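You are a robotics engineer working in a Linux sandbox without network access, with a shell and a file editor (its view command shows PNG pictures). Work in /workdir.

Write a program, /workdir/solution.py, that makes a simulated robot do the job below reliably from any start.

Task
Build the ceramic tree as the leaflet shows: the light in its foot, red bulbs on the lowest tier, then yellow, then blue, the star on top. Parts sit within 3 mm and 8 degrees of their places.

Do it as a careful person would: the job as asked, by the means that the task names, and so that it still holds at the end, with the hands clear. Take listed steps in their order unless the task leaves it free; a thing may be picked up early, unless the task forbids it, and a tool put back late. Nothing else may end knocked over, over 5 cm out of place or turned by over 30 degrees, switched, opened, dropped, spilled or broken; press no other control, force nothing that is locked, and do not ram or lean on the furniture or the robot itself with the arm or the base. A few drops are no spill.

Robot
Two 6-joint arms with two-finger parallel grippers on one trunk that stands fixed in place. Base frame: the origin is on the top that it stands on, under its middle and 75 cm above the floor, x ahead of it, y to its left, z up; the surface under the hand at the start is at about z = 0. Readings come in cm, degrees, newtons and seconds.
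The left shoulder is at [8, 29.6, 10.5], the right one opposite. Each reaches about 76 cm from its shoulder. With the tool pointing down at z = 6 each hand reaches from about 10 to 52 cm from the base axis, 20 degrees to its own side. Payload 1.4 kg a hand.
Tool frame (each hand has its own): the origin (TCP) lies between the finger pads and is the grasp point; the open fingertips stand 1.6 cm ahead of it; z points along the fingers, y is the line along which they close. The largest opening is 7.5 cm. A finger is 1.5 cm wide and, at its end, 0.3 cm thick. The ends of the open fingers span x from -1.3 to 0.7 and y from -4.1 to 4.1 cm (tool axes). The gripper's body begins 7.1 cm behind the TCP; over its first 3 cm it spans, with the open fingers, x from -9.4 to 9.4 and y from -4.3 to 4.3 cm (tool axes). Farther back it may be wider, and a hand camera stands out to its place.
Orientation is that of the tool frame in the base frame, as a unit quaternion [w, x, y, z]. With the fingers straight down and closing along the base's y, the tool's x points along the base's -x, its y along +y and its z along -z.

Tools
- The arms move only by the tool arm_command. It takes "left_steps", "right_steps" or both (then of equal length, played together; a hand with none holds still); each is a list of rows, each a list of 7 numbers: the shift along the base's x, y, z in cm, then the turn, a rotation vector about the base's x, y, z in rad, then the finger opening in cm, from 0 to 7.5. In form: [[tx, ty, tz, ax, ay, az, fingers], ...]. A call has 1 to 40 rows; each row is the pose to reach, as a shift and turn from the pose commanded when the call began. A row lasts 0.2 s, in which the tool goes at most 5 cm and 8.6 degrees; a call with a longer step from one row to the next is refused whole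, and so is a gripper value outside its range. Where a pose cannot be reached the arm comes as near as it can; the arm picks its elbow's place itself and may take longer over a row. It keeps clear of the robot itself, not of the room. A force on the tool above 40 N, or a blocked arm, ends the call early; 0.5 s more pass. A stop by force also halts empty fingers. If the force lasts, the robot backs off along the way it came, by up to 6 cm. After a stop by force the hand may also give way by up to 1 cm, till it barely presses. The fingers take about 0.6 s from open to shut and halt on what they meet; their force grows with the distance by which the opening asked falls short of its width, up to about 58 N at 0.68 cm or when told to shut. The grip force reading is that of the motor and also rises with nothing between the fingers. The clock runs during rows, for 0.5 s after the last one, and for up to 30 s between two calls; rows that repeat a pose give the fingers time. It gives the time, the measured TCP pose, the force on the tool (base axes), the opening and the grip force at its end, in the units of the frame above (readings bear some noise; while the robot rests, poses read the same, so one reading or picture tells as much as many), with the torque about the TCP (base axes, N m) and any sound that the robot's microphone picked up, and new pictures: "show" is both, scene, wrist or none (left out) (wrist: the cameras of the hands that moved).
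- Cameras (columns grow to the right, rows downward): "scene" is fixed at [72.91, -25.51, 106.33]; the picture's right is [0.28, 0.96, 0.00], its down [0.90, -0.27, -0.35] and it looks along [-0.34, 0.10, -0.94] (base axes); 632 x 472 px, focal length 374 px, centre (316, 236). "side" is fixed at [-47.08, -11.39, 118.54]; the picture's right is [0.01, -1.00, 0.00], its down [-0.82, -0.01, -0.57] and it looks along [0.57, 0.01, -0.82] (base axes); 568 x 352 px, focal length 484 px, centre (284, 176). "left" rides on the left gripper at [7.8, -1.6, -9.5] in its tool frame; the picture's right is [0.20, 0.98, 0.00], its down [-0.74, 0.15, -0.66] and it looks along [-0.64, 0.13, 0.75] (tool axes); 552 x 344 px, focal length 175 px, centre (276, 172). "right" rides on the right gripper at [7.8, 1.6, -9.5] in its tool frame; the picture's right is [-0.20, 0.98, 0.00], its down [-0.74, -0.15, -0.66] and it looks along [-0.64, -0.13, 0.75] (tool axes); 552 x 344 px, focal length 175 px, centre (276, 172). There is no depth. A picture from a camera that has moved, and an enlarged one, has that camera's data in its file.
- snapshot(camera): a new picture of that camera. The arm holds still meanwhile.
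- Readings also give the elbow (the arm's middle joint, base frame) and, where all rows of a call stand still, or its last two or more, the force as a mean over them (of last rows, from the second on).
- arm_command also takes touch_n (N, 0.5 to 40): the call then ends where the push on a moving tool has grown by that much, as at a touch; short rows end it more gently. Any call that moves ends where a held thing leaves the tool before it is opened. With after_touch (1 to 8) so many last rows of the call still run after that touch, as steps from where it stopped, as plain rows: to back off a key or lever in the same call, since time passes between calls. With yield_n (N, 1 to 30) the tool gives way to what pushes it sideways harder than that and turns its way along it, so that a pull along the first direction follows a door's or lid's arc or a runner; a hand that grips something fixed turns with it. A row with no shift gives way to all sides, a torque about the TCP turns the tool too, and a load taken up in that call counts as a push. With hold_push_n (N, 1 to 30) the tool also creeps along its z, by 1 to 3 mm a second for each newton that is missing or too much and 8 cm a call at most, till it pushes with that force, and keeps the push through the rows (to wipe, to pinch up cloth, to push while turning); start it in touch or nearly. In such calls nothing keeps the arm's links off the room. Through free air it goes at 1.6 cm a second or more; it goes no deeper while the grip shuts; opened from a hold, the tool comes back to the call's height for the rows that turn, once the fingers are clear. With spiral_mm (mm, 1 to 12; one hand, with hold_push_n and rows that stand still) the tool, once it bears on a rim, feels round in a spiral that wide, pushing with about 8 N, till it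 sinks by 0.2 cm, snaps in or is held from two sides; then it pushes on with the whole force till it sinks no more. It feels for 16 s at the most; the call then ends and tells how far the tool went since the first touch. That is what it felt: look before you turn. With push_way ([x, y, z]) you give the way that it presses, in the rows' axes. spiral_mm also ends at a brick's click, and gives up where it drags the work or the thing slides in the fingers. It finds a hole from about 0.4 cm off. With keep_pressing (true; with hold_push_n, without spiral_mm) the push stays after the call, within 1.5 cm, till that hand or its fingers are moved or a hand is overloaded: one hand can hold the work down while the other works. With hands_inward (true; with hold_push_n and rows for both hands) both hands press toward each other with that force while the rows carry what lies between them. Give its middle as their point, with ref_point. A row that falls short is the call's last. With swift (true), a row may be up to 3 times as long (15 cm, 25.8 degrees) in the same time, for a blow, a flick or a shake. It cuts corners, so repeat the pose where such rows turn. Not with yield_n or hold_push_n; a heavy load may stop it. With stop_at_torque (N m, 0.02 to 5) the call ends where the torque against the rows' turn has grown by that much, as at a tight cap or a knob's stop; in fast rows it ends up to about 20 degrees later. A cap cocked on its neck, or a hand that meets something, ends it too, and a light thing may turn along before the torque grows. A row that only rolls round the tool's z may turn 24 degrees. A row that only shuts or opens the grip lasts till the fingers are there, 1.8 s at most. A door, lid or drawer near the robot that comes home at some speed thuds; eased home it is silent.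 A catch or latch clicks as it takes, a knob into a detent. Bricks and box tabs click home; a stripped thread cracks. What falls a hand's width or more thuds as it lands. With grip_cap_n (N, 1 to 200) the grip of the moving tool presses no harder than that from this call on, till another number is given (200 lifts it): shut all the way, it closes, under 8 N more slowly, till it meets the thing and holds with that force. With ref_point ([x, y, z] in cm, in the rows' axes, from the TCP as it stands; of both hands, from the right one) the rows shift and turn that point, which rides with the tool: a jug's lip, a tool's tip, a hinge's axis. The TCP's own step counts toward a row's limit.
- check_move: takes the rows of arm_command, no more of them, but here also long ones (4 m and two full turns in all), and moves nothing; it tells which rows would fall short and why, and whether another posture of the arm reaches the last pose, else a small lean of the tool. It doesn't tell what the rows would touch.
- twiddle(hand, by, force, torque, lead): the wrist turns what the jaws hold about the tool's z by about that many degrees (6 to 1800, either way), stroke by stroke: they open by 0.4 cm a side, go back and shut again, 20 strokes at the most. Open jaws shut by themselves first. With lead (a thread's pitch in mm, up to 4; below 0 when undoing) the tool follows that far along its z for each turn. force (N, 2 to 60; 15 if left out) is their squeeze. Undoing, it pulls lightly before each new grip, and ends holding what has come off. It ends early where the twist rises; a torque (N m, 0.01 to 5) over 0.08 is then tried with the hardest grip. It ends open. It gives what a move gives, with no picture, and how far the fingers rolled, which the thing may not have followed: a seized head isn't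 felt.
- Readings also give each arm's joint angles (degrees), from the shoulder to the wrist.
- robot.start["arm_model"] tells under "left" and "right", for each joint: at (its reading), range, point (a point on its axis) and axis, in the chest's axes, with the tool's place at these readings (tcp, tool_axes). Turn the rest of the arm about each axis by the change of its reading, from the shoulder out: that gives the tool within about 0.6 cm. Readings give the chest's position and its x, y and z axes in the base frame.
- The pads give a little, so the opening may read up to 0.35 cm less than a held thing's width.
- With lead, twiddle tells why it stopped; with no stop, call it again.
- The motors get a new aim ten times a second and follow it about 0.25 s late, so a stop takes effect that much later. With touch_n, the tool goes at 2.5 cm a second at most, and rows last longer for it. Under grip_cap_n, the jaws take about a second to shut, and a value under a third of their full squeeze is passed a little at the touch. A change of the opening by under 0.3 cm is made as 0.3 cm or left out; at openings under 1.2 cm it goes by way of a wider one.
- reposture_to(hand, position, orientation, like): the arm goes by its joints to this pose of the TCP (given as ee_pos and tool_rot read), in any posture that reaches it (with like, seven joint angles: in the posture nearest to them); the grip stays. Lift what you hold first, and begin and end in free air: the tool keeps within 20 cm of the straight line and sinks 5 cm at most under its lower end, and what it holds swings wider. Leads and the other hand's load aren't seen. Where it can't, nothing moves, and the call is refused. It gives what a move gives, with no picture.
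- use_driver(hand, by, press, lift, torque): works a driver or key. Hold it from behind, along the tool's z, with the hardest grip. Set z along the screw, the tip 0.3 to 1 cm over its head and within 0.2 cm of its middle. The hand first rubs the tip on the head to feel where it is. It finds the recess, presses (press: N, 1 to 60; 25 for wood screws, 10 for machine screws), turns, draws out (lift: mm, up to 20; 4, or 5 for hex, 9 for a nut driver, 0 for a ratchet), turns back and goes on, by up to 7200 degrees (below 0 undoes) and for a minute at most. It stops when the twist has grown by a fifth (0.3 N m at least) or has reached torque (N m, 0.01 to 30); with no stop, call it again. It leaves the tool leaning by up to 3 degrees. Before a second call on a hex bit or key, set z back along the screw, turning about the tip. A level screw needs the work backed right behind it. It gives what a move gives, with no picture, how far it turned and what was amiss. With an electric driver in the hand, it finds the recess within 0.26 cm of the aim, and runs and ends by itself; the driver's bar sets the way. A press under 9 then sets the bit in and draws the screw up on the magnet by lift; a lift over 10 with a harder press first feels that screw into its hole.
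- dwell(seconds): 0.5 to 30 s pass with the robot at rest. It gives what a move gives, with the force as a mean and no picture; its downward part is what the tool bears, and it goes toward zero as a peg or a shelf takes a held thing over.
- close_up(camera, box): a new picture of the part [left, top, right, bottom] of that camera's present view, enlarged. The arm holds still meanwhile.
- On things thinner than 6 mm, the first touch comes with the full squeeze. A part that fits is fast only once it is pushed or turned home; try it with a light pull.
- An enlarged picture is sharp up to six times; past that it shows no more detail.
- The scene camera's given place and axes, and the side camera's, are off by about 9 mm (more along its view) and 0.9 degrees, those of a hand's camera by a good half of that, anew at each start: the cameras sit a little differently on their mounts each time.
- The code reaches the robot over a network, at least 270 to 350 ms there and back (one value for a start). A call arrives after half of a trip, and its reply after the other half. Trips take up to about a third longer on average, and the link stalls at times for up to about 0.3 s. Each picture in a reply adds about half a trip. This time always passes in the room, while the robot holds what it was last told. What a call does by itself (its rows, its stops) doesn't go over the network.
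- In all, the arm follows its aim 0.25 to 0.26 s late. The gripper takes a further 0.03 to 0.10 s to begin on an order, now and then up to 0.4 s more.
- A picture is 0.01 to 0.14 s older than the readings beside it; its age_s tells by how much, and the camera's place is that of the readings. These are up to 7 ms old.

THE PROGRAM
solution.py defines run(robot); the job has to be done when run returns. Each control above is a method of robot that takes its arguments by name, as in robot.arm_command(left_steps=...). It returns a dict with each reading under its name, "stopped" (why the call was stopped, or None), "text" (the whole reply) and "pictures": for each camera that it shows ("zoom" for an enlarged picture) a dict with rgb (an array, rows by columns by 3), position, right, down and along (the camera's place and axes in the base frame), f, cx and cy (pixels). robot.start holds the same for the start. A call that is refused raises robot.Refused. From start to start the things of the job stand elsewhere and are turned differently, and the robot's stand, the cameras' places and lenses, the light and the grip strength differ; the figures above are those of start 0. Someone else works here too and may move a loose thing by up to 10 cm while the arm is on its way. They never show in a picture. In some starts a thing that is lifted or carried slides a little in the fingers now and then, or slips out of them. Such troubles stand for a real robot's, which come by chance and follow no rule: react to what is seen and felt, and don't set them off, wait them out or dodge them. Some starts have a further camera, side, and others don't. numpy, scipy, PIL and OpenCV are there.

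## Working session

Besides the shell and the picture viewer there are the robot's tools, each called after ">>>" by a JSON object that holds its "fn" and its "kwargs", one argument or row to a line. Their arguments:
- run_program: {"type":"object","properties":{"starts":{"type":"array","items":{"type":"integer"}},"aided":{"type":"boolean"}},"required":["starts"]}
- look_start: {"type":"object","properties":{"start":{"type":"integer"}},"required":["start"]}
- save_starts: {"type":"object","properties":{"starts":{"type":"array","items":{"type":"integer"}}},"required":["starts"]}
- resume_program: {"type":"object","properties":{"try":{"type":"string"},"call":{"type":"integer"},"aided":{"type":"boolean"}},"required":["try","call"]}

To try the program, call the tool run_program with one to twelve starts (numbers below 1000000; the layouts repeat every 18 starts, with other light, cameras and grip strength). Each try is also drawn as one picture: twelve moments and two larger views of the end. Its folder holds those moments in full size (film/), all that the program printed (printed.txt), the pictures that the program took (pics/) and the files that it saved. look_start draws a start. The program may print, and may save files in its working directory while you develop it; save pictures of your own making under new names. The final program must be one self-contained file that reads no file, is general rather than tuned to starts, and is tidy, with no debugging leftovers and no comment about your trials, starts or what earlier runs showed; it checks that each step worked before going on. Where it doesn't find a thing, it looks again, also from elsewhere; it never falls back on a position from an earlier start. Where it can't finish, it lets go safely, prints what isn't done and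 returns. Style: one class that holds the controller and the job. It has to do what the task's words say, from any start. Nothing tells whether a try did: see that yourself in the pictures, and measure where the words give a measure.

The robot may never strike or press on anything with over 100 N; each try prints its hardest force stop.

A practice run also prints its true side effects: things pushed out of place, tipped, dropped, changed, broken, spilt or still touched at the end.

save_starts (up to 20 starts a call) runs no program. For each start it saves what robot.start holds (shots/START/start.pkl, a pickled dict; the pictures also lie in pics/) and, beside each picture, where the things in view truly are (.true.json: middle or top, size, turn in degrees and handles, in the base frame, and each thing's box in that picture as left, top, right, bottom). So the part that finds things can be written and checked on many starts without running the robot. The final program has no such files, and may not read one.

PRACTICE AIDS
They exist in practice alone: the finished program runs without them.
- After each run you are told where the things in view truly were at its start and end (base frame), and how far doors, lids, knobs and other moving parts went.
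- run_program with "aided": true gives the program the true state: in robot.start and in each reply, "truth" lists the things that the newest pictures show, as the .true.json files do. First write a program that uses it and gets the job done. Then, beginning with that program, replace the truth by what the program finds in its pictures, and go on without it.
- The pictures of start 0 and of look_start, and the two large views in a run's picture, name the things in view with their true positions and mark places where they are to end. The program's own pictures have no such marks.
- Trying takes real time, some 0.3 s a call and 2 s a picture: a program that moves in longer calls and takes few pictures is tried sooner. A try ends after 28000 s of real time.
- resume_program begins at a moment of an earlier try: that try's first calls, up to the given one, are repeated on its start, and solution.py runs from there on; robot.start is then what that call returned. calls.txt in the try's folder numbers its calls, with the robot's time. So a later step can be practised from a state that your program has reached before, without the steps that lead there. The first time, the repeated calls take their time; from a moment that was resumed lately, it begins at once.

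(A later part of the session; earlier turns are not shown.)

```bash
cd /workdir; cat dev/p3_filter.py; cat dev/harness.py; cat solution.py
```

```text
# ---------------------------------------------------------------- the builder

SLOTS = 56
GAPE, RELEASE = 1.6, 0.6
LEG = 6.0
TILTS = np.arange(-90, 91, 7.5) * DEG
JOINT_OFFSET = np.array([1.2, 1.5, 1.5, 3.0, 1.5, 3.0]) * DEG
JOINT_PLAY = 0.12 * DEG
GROUND = np.array([(x, y, 1.0) for x in range(-8, 86, 4) for y in range(-72, 73, 4)])


def spread_of(tilt, yaw, across, along):
    """The covariance of a twist from deviations in degrees and cm, about and along x, y and z."""
    return np.diag([tilt * DEG, tilt * DEG, yaw * DEG, across, across, along]) ** 2


def picture_pose(picture):
    pose = shift(*picture['position'])
    pose[:3, :3] = Rotation.from_matrix(np.c_[picture['right'], picture['down'], picture['along']]).as_matrix()
    return pose


def reading_pose(reply, name):
    pose = shift(*reply[name + '_ee_pos'])
    pose[:3, :3] = Rotation.from_quat(np.roll(reply[name + '_tool_rot'], -1)).as_matrix()
    return pose


class TreeBuilder:
    """Keeps an estimate of the scene, steers the arms by it and does the job.

    A step that goes wrong raises RuntimeError; the job then recovers and plans anew.
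    """

    def __init__(self, robot):
        self.robot = robot
        self.spread = np.zeros((6 * SLOTS, 6 * SLOTS))
        self.arms, self.cameras, self.things = [], [], []
        self.dice = np.random.default_rng(0)
        self.places = [(6.0, -30.0), (6.0, 30.0)]
        for name, side in (('left', 1), ('right', -1)):
            self.add_arm(name, side)
        for name, picture in robot.start['pictures'].items():
            arm = next((arm for arm in self.arms if arm.name == name), None)
            given = inverse(reading_pose(robot.start, name)) @ picture_pose(picture) if arm else picture_pose(picture)
            camera = self.add(self.cameras, given, spread_of(0.4, 0.4, 0.4, 0.8) * (1 if arm else 3.5), arm,
                              name=name, given=given, picture=picture, gains=white_balance(picture['rgb']))
            if arm:
                arm.camera = camera

    # ------------------------------------------------------------ the estimate

    def add(self, group, pose, spread, parent=None, **traits):
        """Takes a body into the filter; its pose is told in its parent's frame."""
        taken = {body.slot + k for body in self.arms + self.cameras + self.things for k in range(body.own.shape[1])}
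        slot = min(set(range(6 * SLOTS)) - taken)
        body = SimpleNamespace(slot=slot, pose=pose, parent=parent, own=np.eye(6, len(spread)), **traits)
        self.spread[self.span(body)] = self.spread[:, self.span(body)] = 0
        self.loosen(body, spread)
        group.append(body)
        return body

    def add_arm(self, name, side):
        base = np.array([6.0, 30.0 * side, 0.0])
        reading = solve_joints(base, reading_pose(self.robot.start, name))
        arm = self.add(self.arms, None, np.diag(np.r_[JOINT_OFFSET, [JOINT_PLAY] * 6] ** 2), name=name, base=base,
                       errors=np.zeros(12), reading=reading, command=reading.copy(), held=None, rest=reading,
                       opening=self.robot.start[name + '_grip_width'])
        self.read(arm, self.robot.start)

    def add_thing(self, kind, pose, spread):
        return self.add(self.things, pose, spread, kind=kind, model=MODELS[kind], solids=MODELS[kind].solids,
                        seat=None, sightings=0, failures=0)

    def forget(self, thing):
        for guest in self.guests(thing):
            self.forget(guest)
        self.things.remove(thing)

    def guests(self, host):
        return [thing for thing in self.things if thing.parent is host]

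    def root(self, thing):
        """The thing at the bottom of a stack."""
        return self.root(thing.parent) if thing.parent in self.things else thing

    def one(self, kind):
        """The best known thing of a kind, or None."""
        return max((thing for thing in self.things if thing.kind == kind), default=None,
                   key=lambda thing: (thing.seat is not None, len(self.guests(thing)), thing.sightings))

    @staticmethod
    def span(body):
        return slice(body.slot, body.slot + body.own.shape[1])

    def world(self, body):
        return np.eye(4) if body is None else self.world(body.parent) @ body.pose

    def rates(self, body):
        """How a body's pose, in its own frame, depends on the filter's errors."""
        if body is None:
            return np.zeros((6, 6 * SLOTS))
        rates = adjoint(inverse(body.pose)) @ self.rates(body.parent)
        rates[:, self.span(body)] += body.own
        return rates

    def relation(self, frame, body):
        """A body's pose in another's frame, with its rates and its covariance."""
        pose = inverse(self.world(frame)) @ self.world(body)
        rates = self.rates(body) - adjoint(inverse(pose)) @ self.rates(frame)
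        return pose, rates, rates @ self.spread @ rates.T

    def loosen(self, body, spread):
        self.spread[self.span(body), self.span(body)] += spread

    def nudge(self, body, twist):
        """Moves a body's estimate; its errors turn along with its frame."""
        step = motion(twist)
        body.pose = body.pose @ step
        back = np.kron(np.eye(2), step[:3, :3].T)
        self.spread[self.span(body)] = back @ self.spread[self.span(body)]
        self.spread[:, self.span(body)] = self.spread[:, self.span(body)] @ back.T

    def absorb(self, rates, spread, change, information):
        """The Kalman step, from the change that a picture has made to one relative pose."""
        cross = self.spread @ rates.T
        step = cross @ np.linalg.solve(spread, change)
        self.spread -= cross @ np.linalg.solve(np.eye(6) + information @ spread, information) @ cross.T
        self.spread = (self.spread + self.spread.T) / 2
        for arm in self.arms:
            arm.errors += step[self.span(arm)]
            self.refresh(arm)
        for body in self.cameras + self.things:
            self.nudge(body, step[self.span(body)])

    def rehome(self, thing, parent, pose, kept, spread):
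        """Hands a thing over to a new parent at a new pose; the kept projection of its error stays."""
        rates = kept @ self.relation(parent, thing)[1]
        self.spread[self.span(thing)] = rates @ self.spread
        self.spread[:, self.span(thing)] = self.spread @ rates.T
        thing.parent, thing.pose = parent, pose
        self.loosen(thing, spread)

    def refresh(self, arm):
        arm.joints = arm.reading + arm.errors[:6] + arm.errors[6:]
        arm.frames = links(arm.base, arm.joints)
        arm.pose = arm.frames[6]
        axes = np.array([sign * frame[:3, axis] for frame, (axis, sign) in zip(arm.frames, JOINT_AXES)])
        arm.own = np.tile(adjoint(inverse(arm.pose)) @ np.c_[axes, np.cross(arm.frames[:6, :3, 3], axes)].T, 2)

    def track(self, arm, pose):
        """Takes in a reading of the tool; the farther a joint has moved, the less its error is known."""
        reading = solve_joints(arm.base, pose)
        moved = abs(reading - arm.reading)
        kept = np.r_[np.ones(6), np.exp(-(moved + 0.2 * moved.max()) / (4 * DEG))]
        self.spread[self.span(arm)] *= kept[:, None]
        self.spread[:, self.span(arm)] *= kept
        self.loosen(arm, np.diag(np.r_[[moved.max() * (0.06 * DEG) ** 2] * 6, (1 - kept[6:] ** 2) * JOINT_PLAY ** 2]))
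        arm.reading, arm.errors = reading, arm.errors * kept
        self.refresh(arm)

    def read(self, arm, reply):
        self.track(arm, reading_pose(reply, arm.name))
        arm.width = reply[arm.name + '_grip_width']
        arm.solids = fingers(max(arm.width, 0.0)) + GRIPPER
"""dev wrapper: logging, records of fits, checkpoints"""
import sys,time,pickle,os,traceback,importlib.util
import numpy as np
np.set_printoptions(precision=2,suppress=True,linewidth=200)
import tree
from tree import *
class Proxy:
    def __init__(s,robot,log): s.robot=robot; s.start=robot.start; s.Refused=robot.Refused; s.n=0; s.npic=0; s.log=log; s.last=None; s.truth=None; s.t=0; s.clock=0; s.lastmove=None
    def __getattr__(s,name):
        f=getattr(s.robot,name)
        def call(**k):
            t=time.time(); r=f(**k); s.t+=time.time()-t; s.n+=1; s.last=r
            if 'truth' in r: s.truth=r['truth']
            if 'clock' in r: s.clock=r['clock']
            if name=='arm_command':
                s.lastmove=r
                for l in r['text'].split('\n'):
                    if not l.startswith(('clock','left_','right_','chest','left joints','right joints')) and l.strip(): s.log('   TEXT',l[:200])
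            return r
        return call
class Dev(TreeBuilder):
    verbose=1
    def __init__(s,robot):
        s.f=open('dbg.txt','w',buffering=1); s.t0=time.time(); s.recs=[]; s.moves=[]; s.real=robot
        s.robot=Proxy(robot,s.log); super().__init__(s.robot)
    def log(s,*a): print('%4d %5.0f'%(s.robot.n,time.time()-s.t0),*a,file=s.f)
    def shoot(s,camera,*a,**k):
        v=super().shoot(camera,*a,**k); v.n=s.robot.n; v.fits=[]
        s.recs.append(dict(n=v.n,cam=camera.name,pic={k:v for k,v in v.picture.items() if k!='rgb'},fits=v.fits,eye=s.world(camera),
            state=[(t.kind,s.world(t)) for t in s.things],arms=[(a.reading.copy(),a.errors.copy(),a.width) for a in s.arms],truth=s.robot.last.get('truth')))
        return v
    def settle(s,view,body,sights,pose):
        keep={}; fo=tree.fit_outline
        def spy(*a): keep['fit']=fo(*a); return keep['fit']
        tree.fit_outline=spy
        try: r=super().settle(view,body,sights,pose)
        finally: tree.fit_outline=fo
        fit=keep['fit']; kind=getattr(body,'kind','hand')
        if fit is not None and hasattr(view,'fits'):
            ch=twist_of(inverse(sights.expected)@fit.pose); chi=ch@np.linalg.solve(sights.spread,ch)
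            view.fits.append((kind,body.slot,fit.pose,r,fit.share,chi,fit.count,fit.information,sights.expected,getattr(body.parent,'name',getattr(body.parent,'kind',None))))
        return r
    def study(s,view,targets=()):
        before=list(s.things); t=time.time(); r=super().study(view,targets)
        short=lambda k:k.replace(' bulb','').replace(' tier','')
        s.log('  pic',view.camera.name,'f%d'%view.picture['f'],' '.join('%s%s:%.2f/%.0f'%('' if f[3] else '!',short(f[0]),f[4],f[5]) for f in view.fits),'%.1fs'%(time.time()-t),
              *['+%s%s'%(short(x.kind),x.pose[:3,3].round(1)) for x in s.things if not any(x is y for y in before)],*['-%s%s'%(short(x.kind),x.pose[:3,3].round(1)) for x in before if not any(x is y for y in s.things)])
        return r
    def send(s,arm,rows,**k):
        if not hasattr(s,'pure'): s.pure={a.name:tool_pose(a.base,a.command) for a in s.arms}
        P=s.pure[arm.name]; C=tool_pose(arm.base,arm.command); G=tool_pose(arm.base,rows); T=G.copy(); T[:,:3,3]=P[:3,3]+G[:,:3,3]-C[:3,3]; T[:,:3,:3]=G[:,:3,:3]@C[:3,:3].T@P[:3,:3]
        m=dict(n=s.robot.n+1,arm=arm.name,c0=solve_joints(arm.base,P),rows=solve_joints(arm.base,T),q0=arm.reading.copy(),held=getattr(arm.held,'kind',None),belief=rows[-1].copy()); s.moves.append(m); s.pure[arm.name]=T[-1]
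        try: super().send(arm,rows,**k)
        finally: m['q1']=arm.reading.copy(); m['stopped']=s.robot.last.get('stopped')
    def slide(s,arm,goal,step=1.2,free=True):
        d=goal[:3,3]-arm.pose[:3,3]; super().slide(arm,goal,step,free)
        s.log('  slide',d,'miss',arm.pose[:3,3]-goal[:3,3],'F',np.array(s.robot.lastmove[arm.name+'_contact_force']).round(0),'w',arm.width)
    def route(s,arm,goal,opening=None):
        t=time.time(); super().route(arm,goal,opening); s.log('  route',arm.name,arm.pose[:3,3].round(1),(arm.joints/DEG).round(0),'miss',arm.pose[:3,3]-tool_pose(arm.base,goal)[:3,3])
    def grip(s,arm,opening,**k):
        super().grip(arm,opening,**k); s.log('  grip',opening,'->',arm.width,s.robot.lastmove[arm.name+'_grip_force'])
    def plan(s,things,goals):
        t=time.time(); p=super().plan(things,goals); st=p.station
        s.log('PLAN',p.thing.kind,p.thing.pose[:3,3].round(1),p.arm.name,'tilt %.0f cost %.1f'%(p.tilt/DEG,p.cost),'->',getattr(st.host,'kind','table'),st.seat,(s.world(st.host)@st.pose)[:3,3].round(1),'%.1fs'%(time.time()-t))
        return p
    def probe(s,arm,station,tag,thing=None):
        thing=thing or arm.held; rel,_,S=s.relation(station.host,thing); rel=inverse(station.pose)@rel
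        s.log('  REL',tag,rel[:3,3],'tilt',rel[:2,2]/DEG,'yaw %.1f'%(wrap(yaw_of(rel),QUARTER)/DEG),'sd',np.sqrt(np.diag(S))[3:],'host',s.world(station.host)[:3,3],'ht %.1f'%(np.arccos(min(1,s.world(station.host)[2,2]))/DEG))
    def dump(s):
        for t in s.things:
            W=s.world(t); s.log('   ',t.kind,W[:3,3],'yaw %.0f tilt %.1f'%(yaw_of(W)/DEG,np.arccos(min(1,W[2,2]))/DEG),'seen',t.sightings,'sd',np.sqrt(np.diag(s.relation(None,t)[2]))[2:5]*(57,1,1))
        for a in s.arms: s.log('   ',a.name,a.errors[:6]/DEG,'sd',np.sqrt(np.diag(s.spread))[a.slot:a.slot+6]/DEG,'cam',twist_of(inverse(a.camera.given)@a.camera.pose)*(57,57,57,1,1,1))
    def checkpoint(s):
        pickle.dump({k:getattr(s,k) for k in s.__dict__ if k not in('f','t0','recs','moves','real','robot')},open('ck_%d.pkl'%s.robot.n,'wb')); s.log('CHECKPOINT',s.robot.n)
    def restore(s,path):
        s.__dict__.update(pickle.load(open(path,'rb'))); s.robot.n=int(path.split('_')[-1][:-4])
        for t in s.things: t.model=MODELS[t.kind]; t.solids=t.model.solids
    def close(s):
        s.log('END robot time %.0f clock %.0f'%(s.robot.t,s.robot.clock)); pickle.dump(s.recs,open('recs.pkl','wb')); pickle.dump(s.moves,open('moves.pkl','wb'))
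def session(robot,body,ck=None):
    D=Dev(robot)
    try:
        if ck: D.restore(ck)
        body(D)
    except Exception: D.log(traceback.format_exc()); print('EXC',traceback.format_exc().split('\n')[-2])
    finally: D.close()
import sys; sys.path.insert(0,'/workdir/dev')
from harness import *
def body(D):
    D.explore(); D.inspect(D.one('foot')); D.dump()
    for kind,host in STEPS[:3]:
        while True:
            D.checkpoint()
            if not D.mount(kind,host): break
def run(robot): session(robot,body)
```

```bash
cd /workdir; cat dev/p4_vision.py
```

```text
    # ------------------------------------------------------------ seeing

    def scene(self, frame=None, without=()):
        """All that may hide something, as (pose, solids) in a body's frame."""
        back = inverse(self.world(frame))
        scene = [(self.world(body), body.solids) for body in self.things + self.arms if body not in without]
        scene += [pair for arm in self.arms for pair in zip(arm.frames, LIMBS)] + [(np.eye(4), STAND)]
        return [(back @ pose, solids) for pose, solids in scene]

    def shoot(self, camera, centre=None, zoom=1.0):
        """A new picture, enlarged about a pixel of the camera's whole view."""
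        size = np.array(camera.picture['rgb'].shape[1::-1])
        if zoom > 1.1:
            half = size / zoom / 2
            centre = np.clip(centre, half, size - half)
            corners = [int(value) for value in np.r_[centre - half, centre + half].round()]
            picture = self.robot.close_up(camera=camera.name, box=corners)['pictures']['zoom']
        else:
            picture = self.robot.snapshot(camera=camera.name)['pictures'][camera.name]
        if camera.parent:
            self.track(camera.parent, picture_pose(picture) @ inverse(camera.given))
        return SimpleNamespace(camera=camera, picture=picture, planes={})

    def in_sight(self, view, points, border=0.0, without=()):
        """Which points of the world show in a picture, at least border cm from its edge."""
        local = apply(inverse(self.world(view.camera)), points)
        room = border * view.picture['f'] / np.maximum(local[:, 2:], 1.0)
        free = cast(np.zeros(3), local, self.scene(view.camera, without))[0] > length(local)
        return free & (local[:, 2] > 1) & in_frame(view.picture, project(view.picture, local), room)

    def sights(self, view, body):
        """What a fit of a body needs: its expected pose with rates and covariance, its solids and the scene."""
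        expected, rates, spread = self.relation(view.camera, body)
        distance = length(expected[:3, 3])
        ray = expected[:3, 3] @ expected[:3, :3] / distance
        spread = spread + spread_of(0.25, 0.25, 0.012, 0.012)
        spread[3:, 3:] += (0.003 * distance) ** 2 * np.outer(ray, ray)
        sharp = view.picture['f'] / distance > 15
        solids = [piece for piece in body.solids if sharp or piece.paint != 'crease']
        return SimpleNamespace(expected=expected, rates=rates, spread=spread, solids=solids, sharp=sharp,
                               scene=self.scene(view.camera, [body]))

    def settle(self, view, body, sights, pose):
        """Fits a body from a pose near the true one and lets the filter learn from it.

        True where the picture bears it out, False where it doesn't, None where too little shows.
        """
        fit = fit_outline(view.picture, pose, sights.expected, sights.spread, sights.solids, sights.scene)
        if fit is None:
            return None
        change = twist_of(inverse(sights.expected) @ fit.pose)
        if fit.share < 0.62 or change @ np.linalg.solve(sights.spread, change) > 40:
            return False
        self.absorb(sights.rates, sights.spread, change, fit.information)
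        return True

    def locate(self, view, body):
        """Looks for a known body within its uncertainty; the answer is that of settle."""
        sights = self.sights(view, body)
        spread, turns = sights.spread, [0.0]
        if spread[2, 2] > (9 * DEG) ** 2:
            turns = np.arange(-45, 45, 11.25) * DEG
            turns = turns[turns ** 2 < 7 * spread[2, 2]] if sights.sharp or body.kind != 'foot' else [0.0]
            spread = spread - np.outer(spread[2], spread[2]) * (1 - (4 * DEG) ** 2 / spread[2, 2]) / spread[2, 2]
        tries = [(*sweep_outline(view.picture, sights.expected @ turn(2, angle), spread, sights.solids,
                                 sights.scene, view.planes), angle) for angle in turns]
        pose, _, angle = max(tries, key=lambda found: found[1] - 0.01 * abs(found[2]))
        if angle:
            self.nudge(self.root(body), angle * np.eye(6)[2])
            sights = self.sights(view, body)
        found = self.settle(view, body, sights, pose)
        if angle and not found:
            self.nudge(self.root(body), -angle * np.eye(6)[2])
        return found

    def follow_up(self, view, thing):
        """Locates a thing that matters now, allowing that it may have been shifted or have slid."""
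        found, root = self.locate(view, thing), self.root(thing)
        if found is False:
            before = self.spread.copy()
            self.loosen(root, spread_of(8, 4, 0.3, 0.3) if root.parent else self.resting_spread(root, 0.6))
            found = self.locate(view, thing)
            if not found:
                self.spread = before
        return found

    def study(self, view, targets=()):
        """Updates all that a picture shows, big things first; tells whether the targets were found."""
        found, back = [], inverse(self.world(view.camera))
        for thing in sorted(self.things, key=lambda thing: (thing not in targets, -thing.model.radius)):
            if thing in targets:
                found.append(self.follow_up(view, thing))
                thing.sightings += bool(found[-1])
            elif thing in self.things and thing.kind != 'leaflet':
                self.review(view, thing, apply(back @ self.world(thing), [Z * thing.model.height / 2])[0])
        self.discover(view)
        return all(found)

    def review(self, view, thing, middle):
        """Updates a bystander, or drops it where it plainly isn't any more."""
        scale = view.picture['f'] / max(middle[2], 1.0)
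        if middle[2] < 3 or scale < 3 or not in_frame(view.picture, project(view.picture, middle), -scale * thing.model.radius):
            return
        doubt = np.sqrt(np.trace(self.relation(view.camera, thing)[2][3:, 3:]))
        if doubt > 1.0 + thing.model.radius:
            return
        found = self.locate(view, thing)
        thing.sightings += bool(found)
        if found is False and thing.parent is None and not self.guests(thing) and scale > 5:
            axis = apply(self.world(thing), np.outer((0.2, 0.6, 1.0), Z) * thing.model.height)
            if self.in_sight(view, axis, thing.model.radius + doubt, [thing]).all():
                self.forget(thing)

    @staticmethod
    def resting_spread(thing, across):
        """The doubt about a thing that rests somewhere, free to have moved across the table."""
        upright, leaning = thing.pose[2, 2] > 0.9, thing.pose[2, 3] > 0.3
        yaw = 0.1 if upright and not thing.model.period else 12
        tilt = 5 if leaning else 0.15 if thing.model.radius > 1 else 1
        carry = adjoint(inverse(thing.pose) @ shift(*thing.pose[:3, 3]))
        return carry @ spread_of(tilt, yaw, across, 0.12 if leaning else 0.02) @ carry.T

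    def on_table(self, points, margin=0.0):
        """Which points lie before the wall and within an arm's length."""
        near = np.min([length(points[:, :2] - arm.base[:2]) for arm in self.arms], 0) < 85
        sheet = self.one('leaflet')
        if sheet is None:
            return near
        depth = apply(inverse(sheet.pose), points)[:, 0]
        return near & (depth < WALL - margin) & (depth > WALL - TABLE_DEPTH + margin)

    def discover(self, view):
        """Takes the coloured patches that nothing known accounts for as new things."""
        for colour, mask in colour_masks(view.picture['rgb'] * view.camera.gains).items():
            hulls = [hull for hull in blobs(mask) if in_frame(view.picture, hull, 2).all()]
            for hull in hulls:
                eye = self.world(view.camera)
                pixels = (hull[::1 + len(hull) // 8] * 2 + middle_of(hull)) / 3
                rays = unproject(view.picture, pixels) @ eye[:3, :3].T
                if (rays[:, 2] > -0.15 * length(rays)).any():
                    continue
                ground = eye[:3, 3] - rays * eye[2, 3] / rays[:, 2:]
                if not self.on_table(ground).any():
                    continue
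                depth, paint = cast(eye[:3, 3], rays, self.scene(without=[self.one('board')]))
                if np.mean(depth < length(ground - eye[:3, 3])) < 0.3:
                    self.recognise(view, colour, hull)
        if self.one('board') is None and self.one('star'):
            self.find_board(view, self.one('star'))

    def guesses(self, view, colour, hull):
        """The kinds and poses whose outline is most like a patch, as (likeness, kind, pose)."""
        eye, board = self.world(view.camera), self.one('board')
        ray = eye[:3, :3] @ unproject(view.picture, middle_of(hull))
        guesses = []
        for kind, part in MODELS.items():
            for rest in part.rests if part.colour == colour else ():
                middle = apply(rest, part.tinted).mean(0)
                pose = shift(*(eye[:3, 3] + ray * (middle[2] - eye[2, 3]) / ray[2] - middle)) @ rest
                if board and kind != 'star' and gaps(pose[None, :3, 3], np.zeros(1), board.pose, board.solids[:1], 1) <= 0.01:
                    rise = BOARD_TOP - (PEG if part.depth == PEG and rest[2, 2] > 0.9 else 0)
                    pose = shift(*(ray * rise / ray[2])) @ pose
                shadow = hull_of(project(view.picture, apply(inverse(eye) @ pose, part.tinted)))
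                offset = unproject(view.picture, middle_of(shadow)) @ eye[:3, :3].T
                height = pose[2, 3] - rest[2, 3] + middle[2] - eye[2, 3]
                pose = shift(*(ray / ray[2] - offset / offset[2]) * height) @ pose
                guesses.append((likeness(hull, shadow), kind, pose))
        guesses.sort(key=lambda guess: -guess[0])
        return [guess for guess in guesses[:6] if guess[0] > max(0.5, guesses[0][0] - 0.15)]

    def recognise(self, view, colour, hull):
        back, scene, best = inverse(self.world(view.camera)), self.scene(view.camera), None
        for overlap, kind, pose in self.guesses(view, colour, hull):
            probe = SimpleNamespace(pose=pose, model=MODELS[kind])
            solids = [piece for piece in probe.model.solids if piece.paint != 'crease']
            found, score = sweep_outline(view.picture, back @ pose, self.resting_spread(probe, 0.2), solids, scene,
                                         view.planes)
            score += overlap + 0.05 * pose[2, 2]
            if best is None or score > best[0]:
                best = score, kind, probe, found
        if best is None or len(self.things) > SLOTS - 10:
            return
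        _, kind, probe, found = best
        for other in self.things:
            doubt = np.sqrt(np.trace(self.relation(view.camera, other)[2][3:, 3:])) if other.kind == kind else -np.inf
            if length(self.world(other)[:3, 3] - probe.pose[:3, 3]) < 1.0 + 2 * doubt:
                return
        thing = self.add_thing(kind, probe.pose, self.resting_spread(probe, 4.0))
        sights = self.sights(view, thing)
        sights.solids = [piece for piece in sights.solids if piece.paint != 'crease']
        if not self.settle(view, thing, sights, found):
            return self.forget(thing)
        self.places.append(thing.pose[:2, 3])
        if kind == 'foot':
            self.loosen(thing, spread_of(0, 30, 0, 0))

    def find_leaflet(self, view):
        """Tries each green patch as each of the leaflet's drawings, with the sheet turned every way."""
        eye, sheet = self.world(view.camera), MODELS['leaflet']
        masks = colour_masks(view.picture['rgb'] * view.camera.gains)
        rays = [eye[:3, :3] @ unproject(view.picture, middle_of(hull)) for hull in blobs(masks['green'])]
        poses = [shift(*(eye[:3, 3] + ray * (mark[2] - eye[2, 3]) / ray[2])) @ turn(2, np.arange(-120, 120, 3) * DEG)
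                 @ shift(*-mark) for ray in rays if ray[2] < -0.1 for mark in sheet.green]
        poses = np.concatenate(poses + [shift(2 * TABLE_DEPTH)[None]])
        poses = poses[inverse(poses)[:, 0, 3] < -10]

        def share(mask, marks):
            pixels = project(view.picture, apply(inverse(eye) @ poses, marks))
            return (np.sqrt(sample(cv2.blur(np.float32(mask), (3, 3)), pixels)) * in_frame(view.picture, pixels)).mean(1)

        pale = cv2.erode(np.uint8(masks['white'] | masks['green']), np.ones((3, 3)))
        score = (share(masks['green'], sheet.green) * share(masks['white'], sheet.white)
                 * (1 - share(pale, sheet.neither)) ** 0.5)
        best = poses[score.argmax()]
        rivals = (length(poses[:, :3, 3] - best[:3, 3]) > 6) | (abs(wrap(yaw_of(poses) - yaw_of(best))) > 15 * DEG)
        if score.max() > max(0.33, 1.4 * score[rivals].max(initial=0)):
            self.locate(view, self.add_thing('leaflet', best, spread_of(1.5, 3, 1.5, 0.7)))

    def find_board(self, view, star):
        """Seeks the pattern of holes that lies around the star."""
        board, best = MODELS['board'], (0.3, None)
        if star.parent or star.pose[2, 2] < 0.9:
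            return
        back, scene = inverse(self.world(view.camera)), self.scene(view.camera)
        for angle in np.arange(-1, 2) * 10 * DEG:
            for side in (-QUARTER, QUARTER):
                pose = shift(*star.pose[:2, 3]) @ turn(2, yaw_of(star.pose) + side + angle)
                found, score = sweep_outline(view.picture, back @ pose, spread_of(0.1, 3, 0.2, 0.05), board.solids,
                                             scene, view.planes)
                if score > best[0]:
                    best = score, found, pose
        if best[1] is not None:
            thing = self.add_thing('board', best[2], spread_of(0.1, 8, 3, 0.05))
            if not self.settle(view, thing, self.sights(view, thing), best[1]):
                return self.forget(thing)
            for other in [other for other in self.things if other.kind.endswith('bulb') and other.parent is None]:
                if gaps(other.pose[None, :3, 3], np.zeros(1), thing.pose, board.solids[:1], 2) < 1:
                    self.forget(other)

    def survey(self):
        """Goes over the table with the fixed cameras, tile by tile; gives the views."""
        views = []
        for camera in [camera for camera in self.cameras if camera.parent is None]:
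            local = apply(inverse(camera.pose), GROUND[self.on_table(GROUND)])
            pixels = project(camera.picture, local)
            left = in_frame(camera.picture, pixels, 2) & (local[:, 2] > 0)
            zoom = np.clip(9 * np.median(local[:, 2]) / camera.picture['f'], 1.2, 4)
            half = np.array(camera.picture['rgb'].shape[1::-1]) / zoom / 2
            covers = (abs(pixels[:, None] - pixels) < 0.8 * half).all(-1)
            while left.sum() > 8:
                best = covers[:, left].sum(1).argmax()
                left &= ~covers[best]
                views.append(self.shoot(camera, pixels[best], zoom))
                self.study(views[-1])
        return views

    def look(self, arm, targets, points=None, margin=1.0):
        """Studies a picture of the hand's camera, enlarged to hold some points (or the whole view)."""
        camera, centre, zoom = arm.camera, None, 1.0
        if points is not None:
            local = apply(inverse(self.world(camera)), points)
            pixels = project(camera.picture, local)
            room = margin * camera.picture['f'] / np.maximum(local[:, 2:], 3)
            low, high = (pixels - room).min(0), (pixels + room).max(0)
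            centre, zoom = (low + high) / 2, min(4.0, *(camera.picture['rgb'].shape[1::-1] / (high - low)))
        return self.study(self.shoot(camera, centre, zoom), targets)
```

```bash
cd /workdir; cat dev/p5_motion.py
```

```text
    # ------------------------------------------------------------ moving

    def send(self, arm, rows, **options):
        """Plays rows of commanded joint angles."""
        for chunk in np.array_split(rows, 1 + (len(rows) - 1) // 24):
            start, poses = tool_pose(arm.base, arm.command), tool_pose(arm.base, chunk)
            turns = Rotation.from_matrix(poses[:, :3, :3] @ start[:3, :3].T).as_rotvec()
            steps = np.c_[poses[:, :3, 3] - start[:3, 3], turns, np.full(len(chunk), arm.opening)]
            reply = self.robot.arm_command(**{arm.name + '_steps': steps.tolist()}, **options)
            self.read(arm, reply)
            arm.command = (arm.reading if reply['stopped'] else chunk[-1]).copy()
            if reply['stopped']:
                raise RuntimeError(f"the {arm.name} arm was stopped: {reply['stopped']}")

    def follow(self, arm, path, step, free=True):
        """Drives an arm through true joint angles, leading each joint by what its friction holds back."""
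        aims = spaced(arm.base, np.vstack([arm.joints, path]), step, 6.5 * DEG) + arm.reading - arm.joints
        busy = np.ptp(aims, axis=0) > 0.05 * DEG
        ways = np.sign(np.diff(aims, axis=0))
        rows = np.where(busy, aims + JOINT_LAG * np.vstack([ways[0], ways]), arm.command)
        self.send(arm, rows)
        if free:
            miss = (arm.reading - aims[-1]) * busy
            arm.command += miss * (0.9 - 0.6 / (1 + (miss / (0.2 * DEG)) ** 2))

    def slide(self, arm, goal, step=1.2, free=True):
        """Moves the tool in a straight line."""
        twist = twist_of(inverse(arm.pose) @ goal)
        path = solve_joints(arm.base, np.array([arm.pose @ motion(twist * share) for share in np.arange(1, 7) / 6]))
        if joint_margin(path[-1] - arm.errors[:6]) < -0.5 * DEG:
            raise RuntimeError(f'a pose is out of the {arm.name} arm\'s reach')
        self.follow(arm, path, step, free)

    def lift(self, arm, height):
        self.slide(arm, self.highest(arm, arm.pose, height))

    def grip(self, arm, opening, **options):
        arm.opening = opening
        self.send(arm, arm.command[None], **options)

    def clearances(self, arm, joints, opening, load=None):
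        """For each row of joint angles the gap to the table, to the robot and to each thing, up to 4 cm."""
        frames = links(arm.base, joints)
        balls = hand_balls(opening, arm.camera.pose[:3, 3])
        if load:
            filling = part_balls(load.model)
            balls = np.vstack([balls, np.c_[apply(load.pose, filling[:, :3]), filling[:, 3]]])
        hand, limbs = apply(frames[:, 6], balls[:, :3]), limb_balls(frames)
        centres, radii = np.concatenate([hand, limbs], 1), np.r_[balls[:, 3], np.full(limbs.shape[1], 5.5)]
        other = self.arms[arm is self.arms[0]]
        parked = links(other.base, other.rest)
        obstacles = [(self.world(thing), thing.solids) for thing in self.things if thing is not arm.held]
        obstacles += [(np.eye(4), STAND), *zip(parked, LIMBS), (parked[6], other.solids)]
        return np.array([(centres[..., 2] - radii).min(1)]
                        + [gaps(hand, balls[:, 3] + 1, frames[:, k], LIMBS[k], 4) for k in (0, 1)]
                        + [gaps(centres, radii, pose, solids, 4) for pose, solids in obstacles])

    def strain(self, arm, poses, opening, focus=None, rise=0.0, room=0.0):
        """What tool poses cost: much near joint limits and things or with the focus hidden, endless if impossible."""
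        joints = solve_joints(arm.base, np.stack([poses, shift(z=rise) @ poses]))
        slack = np.minimum(joints - arm.errors[:6] - JOINT_RANGE[0], JOINT_RANGE[1] - joints + arm.errors[:6]).min(0)
        lenses = apply(poses, [arm.camera.pose[:3, 3]])[..., 0, :]
        possible = (slack.min(-1) > 1.5 * DEG) & (lenses[..., 2] > 1)
        cost = np.full(possible.shape, np.inf)
        if possible.any():
            gap = np.minimum(self.clearances(arm, joints[0][possible], opening) - room, 3)
            cost[possible] = ((8 * DEG / slack[possible]).sum(1) + 1.5 * (1 - poses[possible][:, 2, 2] ** 2)
                              + np.where(gap > 0.03, 0.6 / (abs(gap) + 0.1) - 0.6 / 3.1, np.inf).sum(0))
            if focus is not None:
                rays = lenses[possible] - focus
                scene = [(self.world(thing), thing.solids) for thing in self.things if thing is not arm.held]
                cost[possible] += 4 * (cast(focus, rays, scene + [(np.eye(4), STAND)])[0] < length(rays))
        return cost

    def travel(self, arm, goal, opening=None):
        """Takes the tool to a pose by the shortest free route, with the other arm parked."""
        self.park(self.arms[arm is self.arms[0]])
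        self.route(arm, solve_joints(arm.base, goal), opening)

    def route(self, arm, goal, opening=None):
        opening = arm.opening if opening is None else opening
        width = arm.width if arm.held else max(opening, arm.width)
        ends = np.array([arm.joints, goal])
        lifts = np.array([(0, 0, 0, 0, 0, 0), (0, -7, 0, 0, 0, 0), (0, -15, -3, 0, 0, 0), (0, -30, -5, 0, 0, 0)]) * DEG
        folded = np.array([0, -20, 95, 60, 0, 0]) * DEG
        vias = [np.clip([*(end + lifts), folded + end * (1, 0, 0, 0, 0, 1)], *JOINT_RANGE) for end in ends]
        paths = [np.array([ends[0], first, second, ends[1]]) for first in vias[0] for second in vias[1]]
        paths.sort(key=lambda path: length(np.diff(path, axis=0) * (3, 3, 2, 1, 1, 1)).sum())
        doubt = np.sqrt(np.trace(self.relation(None, arm)[2][3:, 3:]))
        at_ends = self.clearances(arm, ends, width, arm.held)
        wanted = np.r_[7.0, 1.0, 1.0, np.full(len(at_ends) - 3, min(3.5, 2.0 + doubt))][:, None]
        for path in paths:
            joints = spaced(arm.base, path, 1.5, 7 * DEG)
            steps = np.arange(len(joints))
            needed = np.minimum(wanted, np.minimum(at_ends[:, :1] + 0.25 * steps, at_ends[:, 1:] + 0.25 * steps[::-1]))
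            if (self.clearances(arm, joints, width, arm.held) > needed - 0.4).all():
                arm.opening = opening
                return self.follow(arm, path[1:], 2.6 if arm.held else 3.6)
        raise RuntimeError(f'the {arm.name} arm has no free route')

    def park(self, arm):
        """Raises a hand out of the other's way."""
        if abs(arm.joints - arm.rest).max() > 10 * DEG:
            self.route(arm, arm.rest)

    def choose_rest(self, arm):
        swings = np.arange(-40, 41, 10) * DEG
        postures = np.outer(swings, np.eye(6)[0]) + np.array([0, -25, 75, 65, 0, 0]) * DEG
        room = np.minimum(self.clearances(arm, postures, 7.5)[3:].min(0), 3.9)
        arm.rest = postures[(room + 0.5 * swings * np.sign(arm.base[1])).argmax()]

    def viewpoints(self, arm, target, distances):
        """Tool poses from which the hand's camera has a point in the free half of its view, with their costs."""
        camera = arm.camera
        ray = camera.pose[:3, :3] @ unproject(camera.picture, (camera.picture['cx'], 0.55 * camera.picture['cy']))
        ahead = camera.pose[:3, 3] + np.outer(distances, ray / length(ray))
        attitudes = attitude(TURNS[:, None], np.arange(0, 51, 12.5) * DEG).reshape(-1, 1, 4, 4)
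        poses = (shift(*target) @ attitudes @ shift(*-ahead.T)).reshape(-1, 4, 4)
        cost = self.strain(arm, poses, 7.5, target, room=2.5) + 0.08 * np.tile(distances, len(attitudes))
        return poses, np.where(poses[:, 2, 3] > 10, cost, np.inf)
```

```bash
cd /workdir; cat dev/p6_job.py
```

```text
    # ------------------------------------------------------------ exploring

    def explore(self):
        """Finds the leaflet and the parts, and learns the errors of both arms."""
        for camera in self.cameras:
            if camera.parent is None and self.one('leaflet') is None:
                self.find_leaflet(SimpleNamespace(camera=camera, picture=camera.picture, planes={}))
        for arm, swing in itertools.product(self.arms[::-1], (0, 35, -35)):
            if self.one('leaflet') is None:
                self.route(arm, np.array([swing, -20, 90, 65, 0, 0]) * DEG)
                self.find_leaflet(self.shoot(arm.camera))
        for arm in self.arms:
            self.choose_rest(arm)
            self.park(arm)
        self.survey()
        for arm in self.arms:
            self.calibrate(arm)

    def calibrate(self, arm):
        """Looks at the things near an arm from several sides, and at its own fingers."""
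        marks = [thing for thing in self.things if thing.model.colour in ('green', 'white')]
        marks.sort(key=lambda thing: abs(length(thing.pose[:3, 3] - arm.base) - 35) - 2 * thing.model.radius)
        visited = []
        for mark in (marks[:2] * 3)[:3]:
            poses, cost = self.viewpoints(arm, mark.pose[:3, 3] + Z * (mark.model.height + 0.2), (24, 32, 42))
            for pose in visited:
                cost += 2 * (1 + np.cos(yaw_of(poses) - yaw_of(pose)))
            if np.isfinite(cost.min()):
                visited.append(poses[cost.argmin()])
                self.travel(arm, visited[-1], (7.5, 4.5, 2.0)[len(visited) - 1])
                self.locate(self.shoot(arm.camera, np.array(arm.camera.picture['rgb'].shape[1::-1]) / 2, 3.0), arm)
                self.look(arm, [])

    def loose(self, kind):
        return [thing for thing in self.things if thing.kind == kind and thing.seat is None]

    def search(self, kind):
        """Looks the table over until a loose part of a kind shows, from the fixed cameras and then from the hands."""
        for arm in self.arms:
            self.park(arm)
        self.survey()
        unseen = GROUND[self.on_table(GROUND, 2)]
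        places = np.array(self.places)
        for _ in range(30):
            if self.loose(kind) or not len(unseen):
                break
            worth = np.exp(-length(unseen[:, None, :2] - places).min(1) / 6)
            target = unseen[(worth * ((length(unseen[:, None] - unseen) < 14) @ worth)).argmax()]
            options = [(arm, *self.viewpoints(arm, target, (26, 34, 44))) for arm in self.arms]
            arm, poses, cost = min(options, key=lambda option: option[2].min())
            unseen = unseen[length(unseen - target) > 5]
            if np.isfinite(cost.min()):
                self.travel(arm, poses[cost.argmin()], 7.5)
                view = self.shoot(arm.camera)
                self.study(view)
                unseen = unseen[~self.in_sight(view, unseen, 3) | (length(unseen - self.world(arm.camera)[:3, 3]) > 38)]
        if not self.loose(kind):
            raise RuntimeError(f'no {kind} is to be seen')

    # ------------------------------------------------------------ planning

    @staticmethod
    def turns_for(part, pose, period=None):
        """The turns about a part's own axis at which it can be gripped."""
        period = np.pi if pose[2, 2] < 0.5 else part.period if period is None else period
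        return TURNS[::max(1, round(period / TURNS[1]))]

    def grips(self, part, pose, turns, opening, focus):
        """The cost of having the hand on a part at a pose, by arm, tilt and turn."""
        poses = pose @ turn(2, turns) @ grasp(part, TILTS)[:, None]
        return np.array([self.strain(arm, poses, opening, focus, part.depth + 3) for arm in self.arms])

    def stations(self, part, host, pose, seat=None):
        """A place where a part may be put, once for each way that it may be turned there."""
        place = self.world(host) @ pose
        fixed = seat is not None or pose[2, 2] < 0.5
        turns = self.turns_for(part, pose, QUARTER if part.period else 0) if fixed else TURNS
        focus = place[:3, 3] + Z * ((part.depth if host else 0) + 0.3) if part.radius < 2.5 else None
        costs = self.grips(part, shift(z=part.drop if host else 0) @ place, turns, part.width + RELEASE, focus)
        ways = 1 if fixed else max(1, round(part.period / TURNS[1]))
        return [SimpleNamespace(host=host, pose=pose, seat=seat, turns=turns[way::ways],
                                costs=costs[..., way::ways].min(-1), onward=np.inf if seat is None else 0.0)
                for way in range(ways)]

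    def free_spots(self, radius, moving):
        """Bare places of the table among those where things have stood."""
        spots = GROUND[(GROUND[:, :2].sum(1) % 8 == 0) & self.on_table(GROUND, radius + 2)]
        edges = ConvexHull(self.places).equations
        spots = spots[(spots[:, :2] @ edges[:, :2].T + edges[:, 2]).max(1) < 2]
        obstacles = [(self.world(thing), thing.solids) for thing in self.things if thing is not moving]
        obstacles += [(np.eye(4), STAND)] + [(arm.frames[0], LIMBS[0]) for arm in self.arms]
        room = np.min([gaps(spots[:, None], np.zeros(1), *obstacle, radius + 6) for obstacle in obstacles], 0) - radius
        return spots[room > 1.5, :2], room[room > 1.5]

    def stops(self, thing):
        """Places where a part may wait to be taken in another way or by the other hand."""
        part, board, stops = thing.model, self.one('board'), []
        if part.depth <= PEG and part.radius < 2.5 and board:
            holes = shift(*board.model.holes.T, BOARD_TOP - part.depth)
            others = np.array([self.world(other)[:3, 3] for other in self.things if other is not thing])
            for hole in holes[::2]:
                if length(others - (board.pose @ hole)[:3, 3] + 0 * Z)[others[:, 2] > 0.3].min(initial=9) > 3:
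                    stops += self.stations(part, board, hole)
        spots, room = self.free_spots(max(part.radius, 2.0), thing)
        reach = np.array([abs(length(spots - arm.base[:2]) - 33) for arm in self.arms])
        chosen = {index for weights in ((1, 0), (0, 1), (1, 1)) for index in np.argsort(weights @ reach ** 2 / 20 - room)[:3]}
        for spot in spots[list(chosen)]:
            if not stops or part.radius > 2.5 or not board:
                stops += self.stations(part, None, shift(*spot))
            if thing.pose[2, 2] < 0.5:
                stops += [stop for angle in TURNS[::2] for stop in self.stations(part, None, shift(*spot) @ turn(2, angle) @ LYING)]
        return stops

    def plan(self, things, goals):
        """The first leg of the cheapest way from one of some parts to one of some stations."""
        starts = []
        for thing in things:
            pose, part = self.world(thing), thing.model
            costs = self.grips(part, pose, self.turns_for(part, pose), part.width + GAPE, pose[:3, 3] + Z * (part.height + 0.2))
            starts.append(costs.min(-1) + thing.failures * (1 + 2 * self.dice.random(costs.shape[:2])))

        def cheapest(stations):
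            totals = np.array(starts)[:, None] + [station.costs + station.onward for station in stations]
            return totals.min(), *np.unravel_index(totals.argmin(), totals.shape)

        stations = goals
        total, first = cheapest(stations)[:2]
        if total > 2 * LEG:
            stations = goals + self.stops(things[first] if np.isfinite(total) else min(things, key=lambda thing: thing.pose[2, 2]))
            for _ in range(3):
                ahead = np.min([station.costs + station.onward for station in stations], 0)
                for stop in stations[len(goals):]:
                    stop.onward = LEG + (stop.costs + ahead).min()
        total, thing, station, arm, tilt = cheapest(stations)
        if not np.isfinite(total):
            raise RuntimeError(f'no {things[0].kind} can be brought to its place')
        return SimpleNamespace(thing=things[thing], station=stations[station], arm=self.arms[arm], tilt=TILTS[tilt], cost=total)

    # ------------------------------------------------------------ picking and placing

    def steer(self, arm, goal, targets, points, tolerance):
        """Slides to the pose that goal() gives and corrects by sight till the tool is level with it."""
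        for _ in range(7):
            self.slide(arm, goal())
            if not self.look(arm, targets, points(), 1.2):
                raise RuntimeError(f'the {targets[0].kind} is lost from sight')
            miss = goal()[:3, 3] - arm.pose[:3, 3]
            if length(miss[:2]) < tolerance and abs(miss[2]) < 0.15:
                return
        if length(miss) > 4 * tolerance:
            raise RuntimeError(f'the {arm.name} arm does not come to its aim')

    def outline_points(self, thing):
        return apply(self.world(thing), np.vstack([piece.corners[::3] for piece in thing.solids]))

    def pick(self, arm, thing, tilt):
        part, opening = thing.model, min(7.5, thing.model.width + GAPE)
        hold = grasp(part, np.array([tilt]))[0]
        for _ in range(3):
            pose = self.world(thing)
            turns = self.turns_for(part, pose)
            poses = pose @ turn(2, turns) @ hold
            cost = self.strain(arm, poses, opening, pose[:3, 3] + Z * (part.height + 0.2), 3)
            cost += 0.3 * Rotation.from_matrix((inverse(arm.pose) @ poses)[:, :3, :3]).magnitude()
            if not np.isfinite(cost.min()):
                raise RuntimeError(f'the {thing.kind} cannot be gripped that way')
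            self.nudge(thing, turns[cost.argmin()] * np.eye(6)[2])
            above = self.highest(arm, poses[cost.argmin()], 6)
            if length(twist_of(inverse(arm.pose) @ above) * (8, 8, 8, 1, 1, 1)) < 2.5:
                break
            self.travel(arm, above, opening)
            if not self.look(arm, [thing]):
                self.forget(thing)
                raise RuntimeError(f'the {thing.kind} is not where it was')
        for height, tolerance in ((part.height - part.grip + 0.4, 0.3), (0.0, 0.1)):
            self.steer(arm, lambda: shift(z=height) @ self.world(thing) @ hold, [thing],
                       lambda: self.outline_points(thing), tolerance)
        self.grip(arm, 0.0, grip_cap_n=part.force)
        if not -0.5 < arm.width - part.width < 0.3:
            raise RuntimeError(f'the fingers have missed the {thing.kind}')
        pose = self.relation(arm, thing)[0]
        pose[1, 3] -= apply(pose, [Z * part.grip])[0, 1]
        self.rehome(thing, arm, pose, np.eye(6), spread_of(2, 2 if part.period else 0.1, 0.06, 0.05))
        arm.held = thing
        self.lift(arm, 6)
        self.look(arm, [thing], self.outline_points(thing))

    def put(self, arm, station):
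        thing, part, host = arm.held, arm.held.model, station.host
        depth, drop = (part.depth, part.drop) if host else (0.0, 0.0)

        def tool_at(height, angle):
            return shift(z=height) @ self.world(host) @ station.pose @ turn(2, angle) @ inverse(thing.pose)

        def points():
            seat = apply(self.world(host) @ station.pose, [Z * depth])
            return np.vstack([self.outline_points(thing), seat + (3, 3, 0), seat - (3, 3, 0), seat + (3, -3, 0), seat - (3, -3, 0)])

        focus = (self.world(host) @ station.pose)[:3, 3] + Z * (depth + 0.3) if part.radius < 2.5 else None
        cost = self.strain(arm, tool_at(drop, station.turns), part.width + RELEASE, focus, depth + 2)
        if not np.isfinite(cost.min()):
            raise RuntimeError(f'the {thing.kind} cannot be put down as it is held')
        angle = station.turns[cost.argmin()]
        targets = [host, thing] if host else [thing]
        if host and part.radius > 2.5:
            asides = np.array([tool_at(depth + 4, angle) @ shift(y=side * (part.radius + 5)) for side in (-1, 1)])
            self.travel(arm, asides[self.strain(arm, asides, part.width).argmin()])
            self.look(arm, targets)
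            targets = [thing]
        self.travel(arm, self.highest(arm, tool_at(depth, angle), 4))
        if not self.look(arm, targets, points() if host else None, 3):
            raise RuntimeError(f'the place for the {thing.kind} is not to be seen')
        self.steer(arm, lambda: tool_at(depth + 0.35, angle), targets, points, 0.06)
        self.probe(arm, station, 'aligned')
        for height in (depth - 0.45, drop + 0.03) if depth else (0.0,):
            self.slide(arm, tool_at(height, angle), 0.3, free=False)
            self.look(arm, targets, points())
            self.probe(arm, station, 'down')
        self.grip(arm, part.width + RELEASE)
        arm.held, thing.seat = None, station.seat
        self.rehome(thing, host, station.pose @ turn(2, angle), np.zeros((6, 6)), spread_of(3, 3 if part.period else 0.1, 0.15, 0.3))
        self.lift(arm, part.height - part.grip + drop + 2)
        self.look(arm, [thing], self.outline_points(thing), 2)
        self.probe(None, station, 'released', thing)

    def highest(self, arm, pose, height):
        """A pose raised by up to that height, as far as the arm can follow."""
        poses = shift(z=np.linspace(0, height, 13)) @ pose
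        return poses[max(0, np.cumprod(joint_margin(solve_joints(arm.base, poses) - arm.errors[:6]) > 1.0 * DEG).sum() - 1)]

    def mount(self, kind, host_kind):
        """One leg toward filling the seats of a step; False once they are full."""
        host = self.one(host_kind)
        taken = [guest.seat for guest in self.guests(host) if guest.kind == kind]
        seats = [(seat, pose) for seat, pose in enumerate(host.model.seats[kind]) if seat not in taken]
        if not seats:
            return False
        if not self.loose(kind):
            self.search(kind)
        goals = [goal for seat, pose in seats for goal in self.stations(MODELS[kind], host, pose, seat)]
        leg = self.plan(self.loose(kind), goals)
        self.pick(leg.arm, leg.thing, leg.tilt)
        self.put(leg.arm, leg.station)
        return True

    def inspect(self, thing):
        """A close look at a thing with the hand that has the best view."""
        top = self.world(thing)[:3, 3] + Z * (thing.model.height + 0.2)
        arm, poses, cost = min(((arm, *self.viewpoints(arm, top, (20, 26, 34))) for arm in self.arms), key=lambda option: option[2].min())
        self.travel(arm, poses[cost.argmin()])
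        return self.look(arm, [thing], self.outline_points(thing))
```

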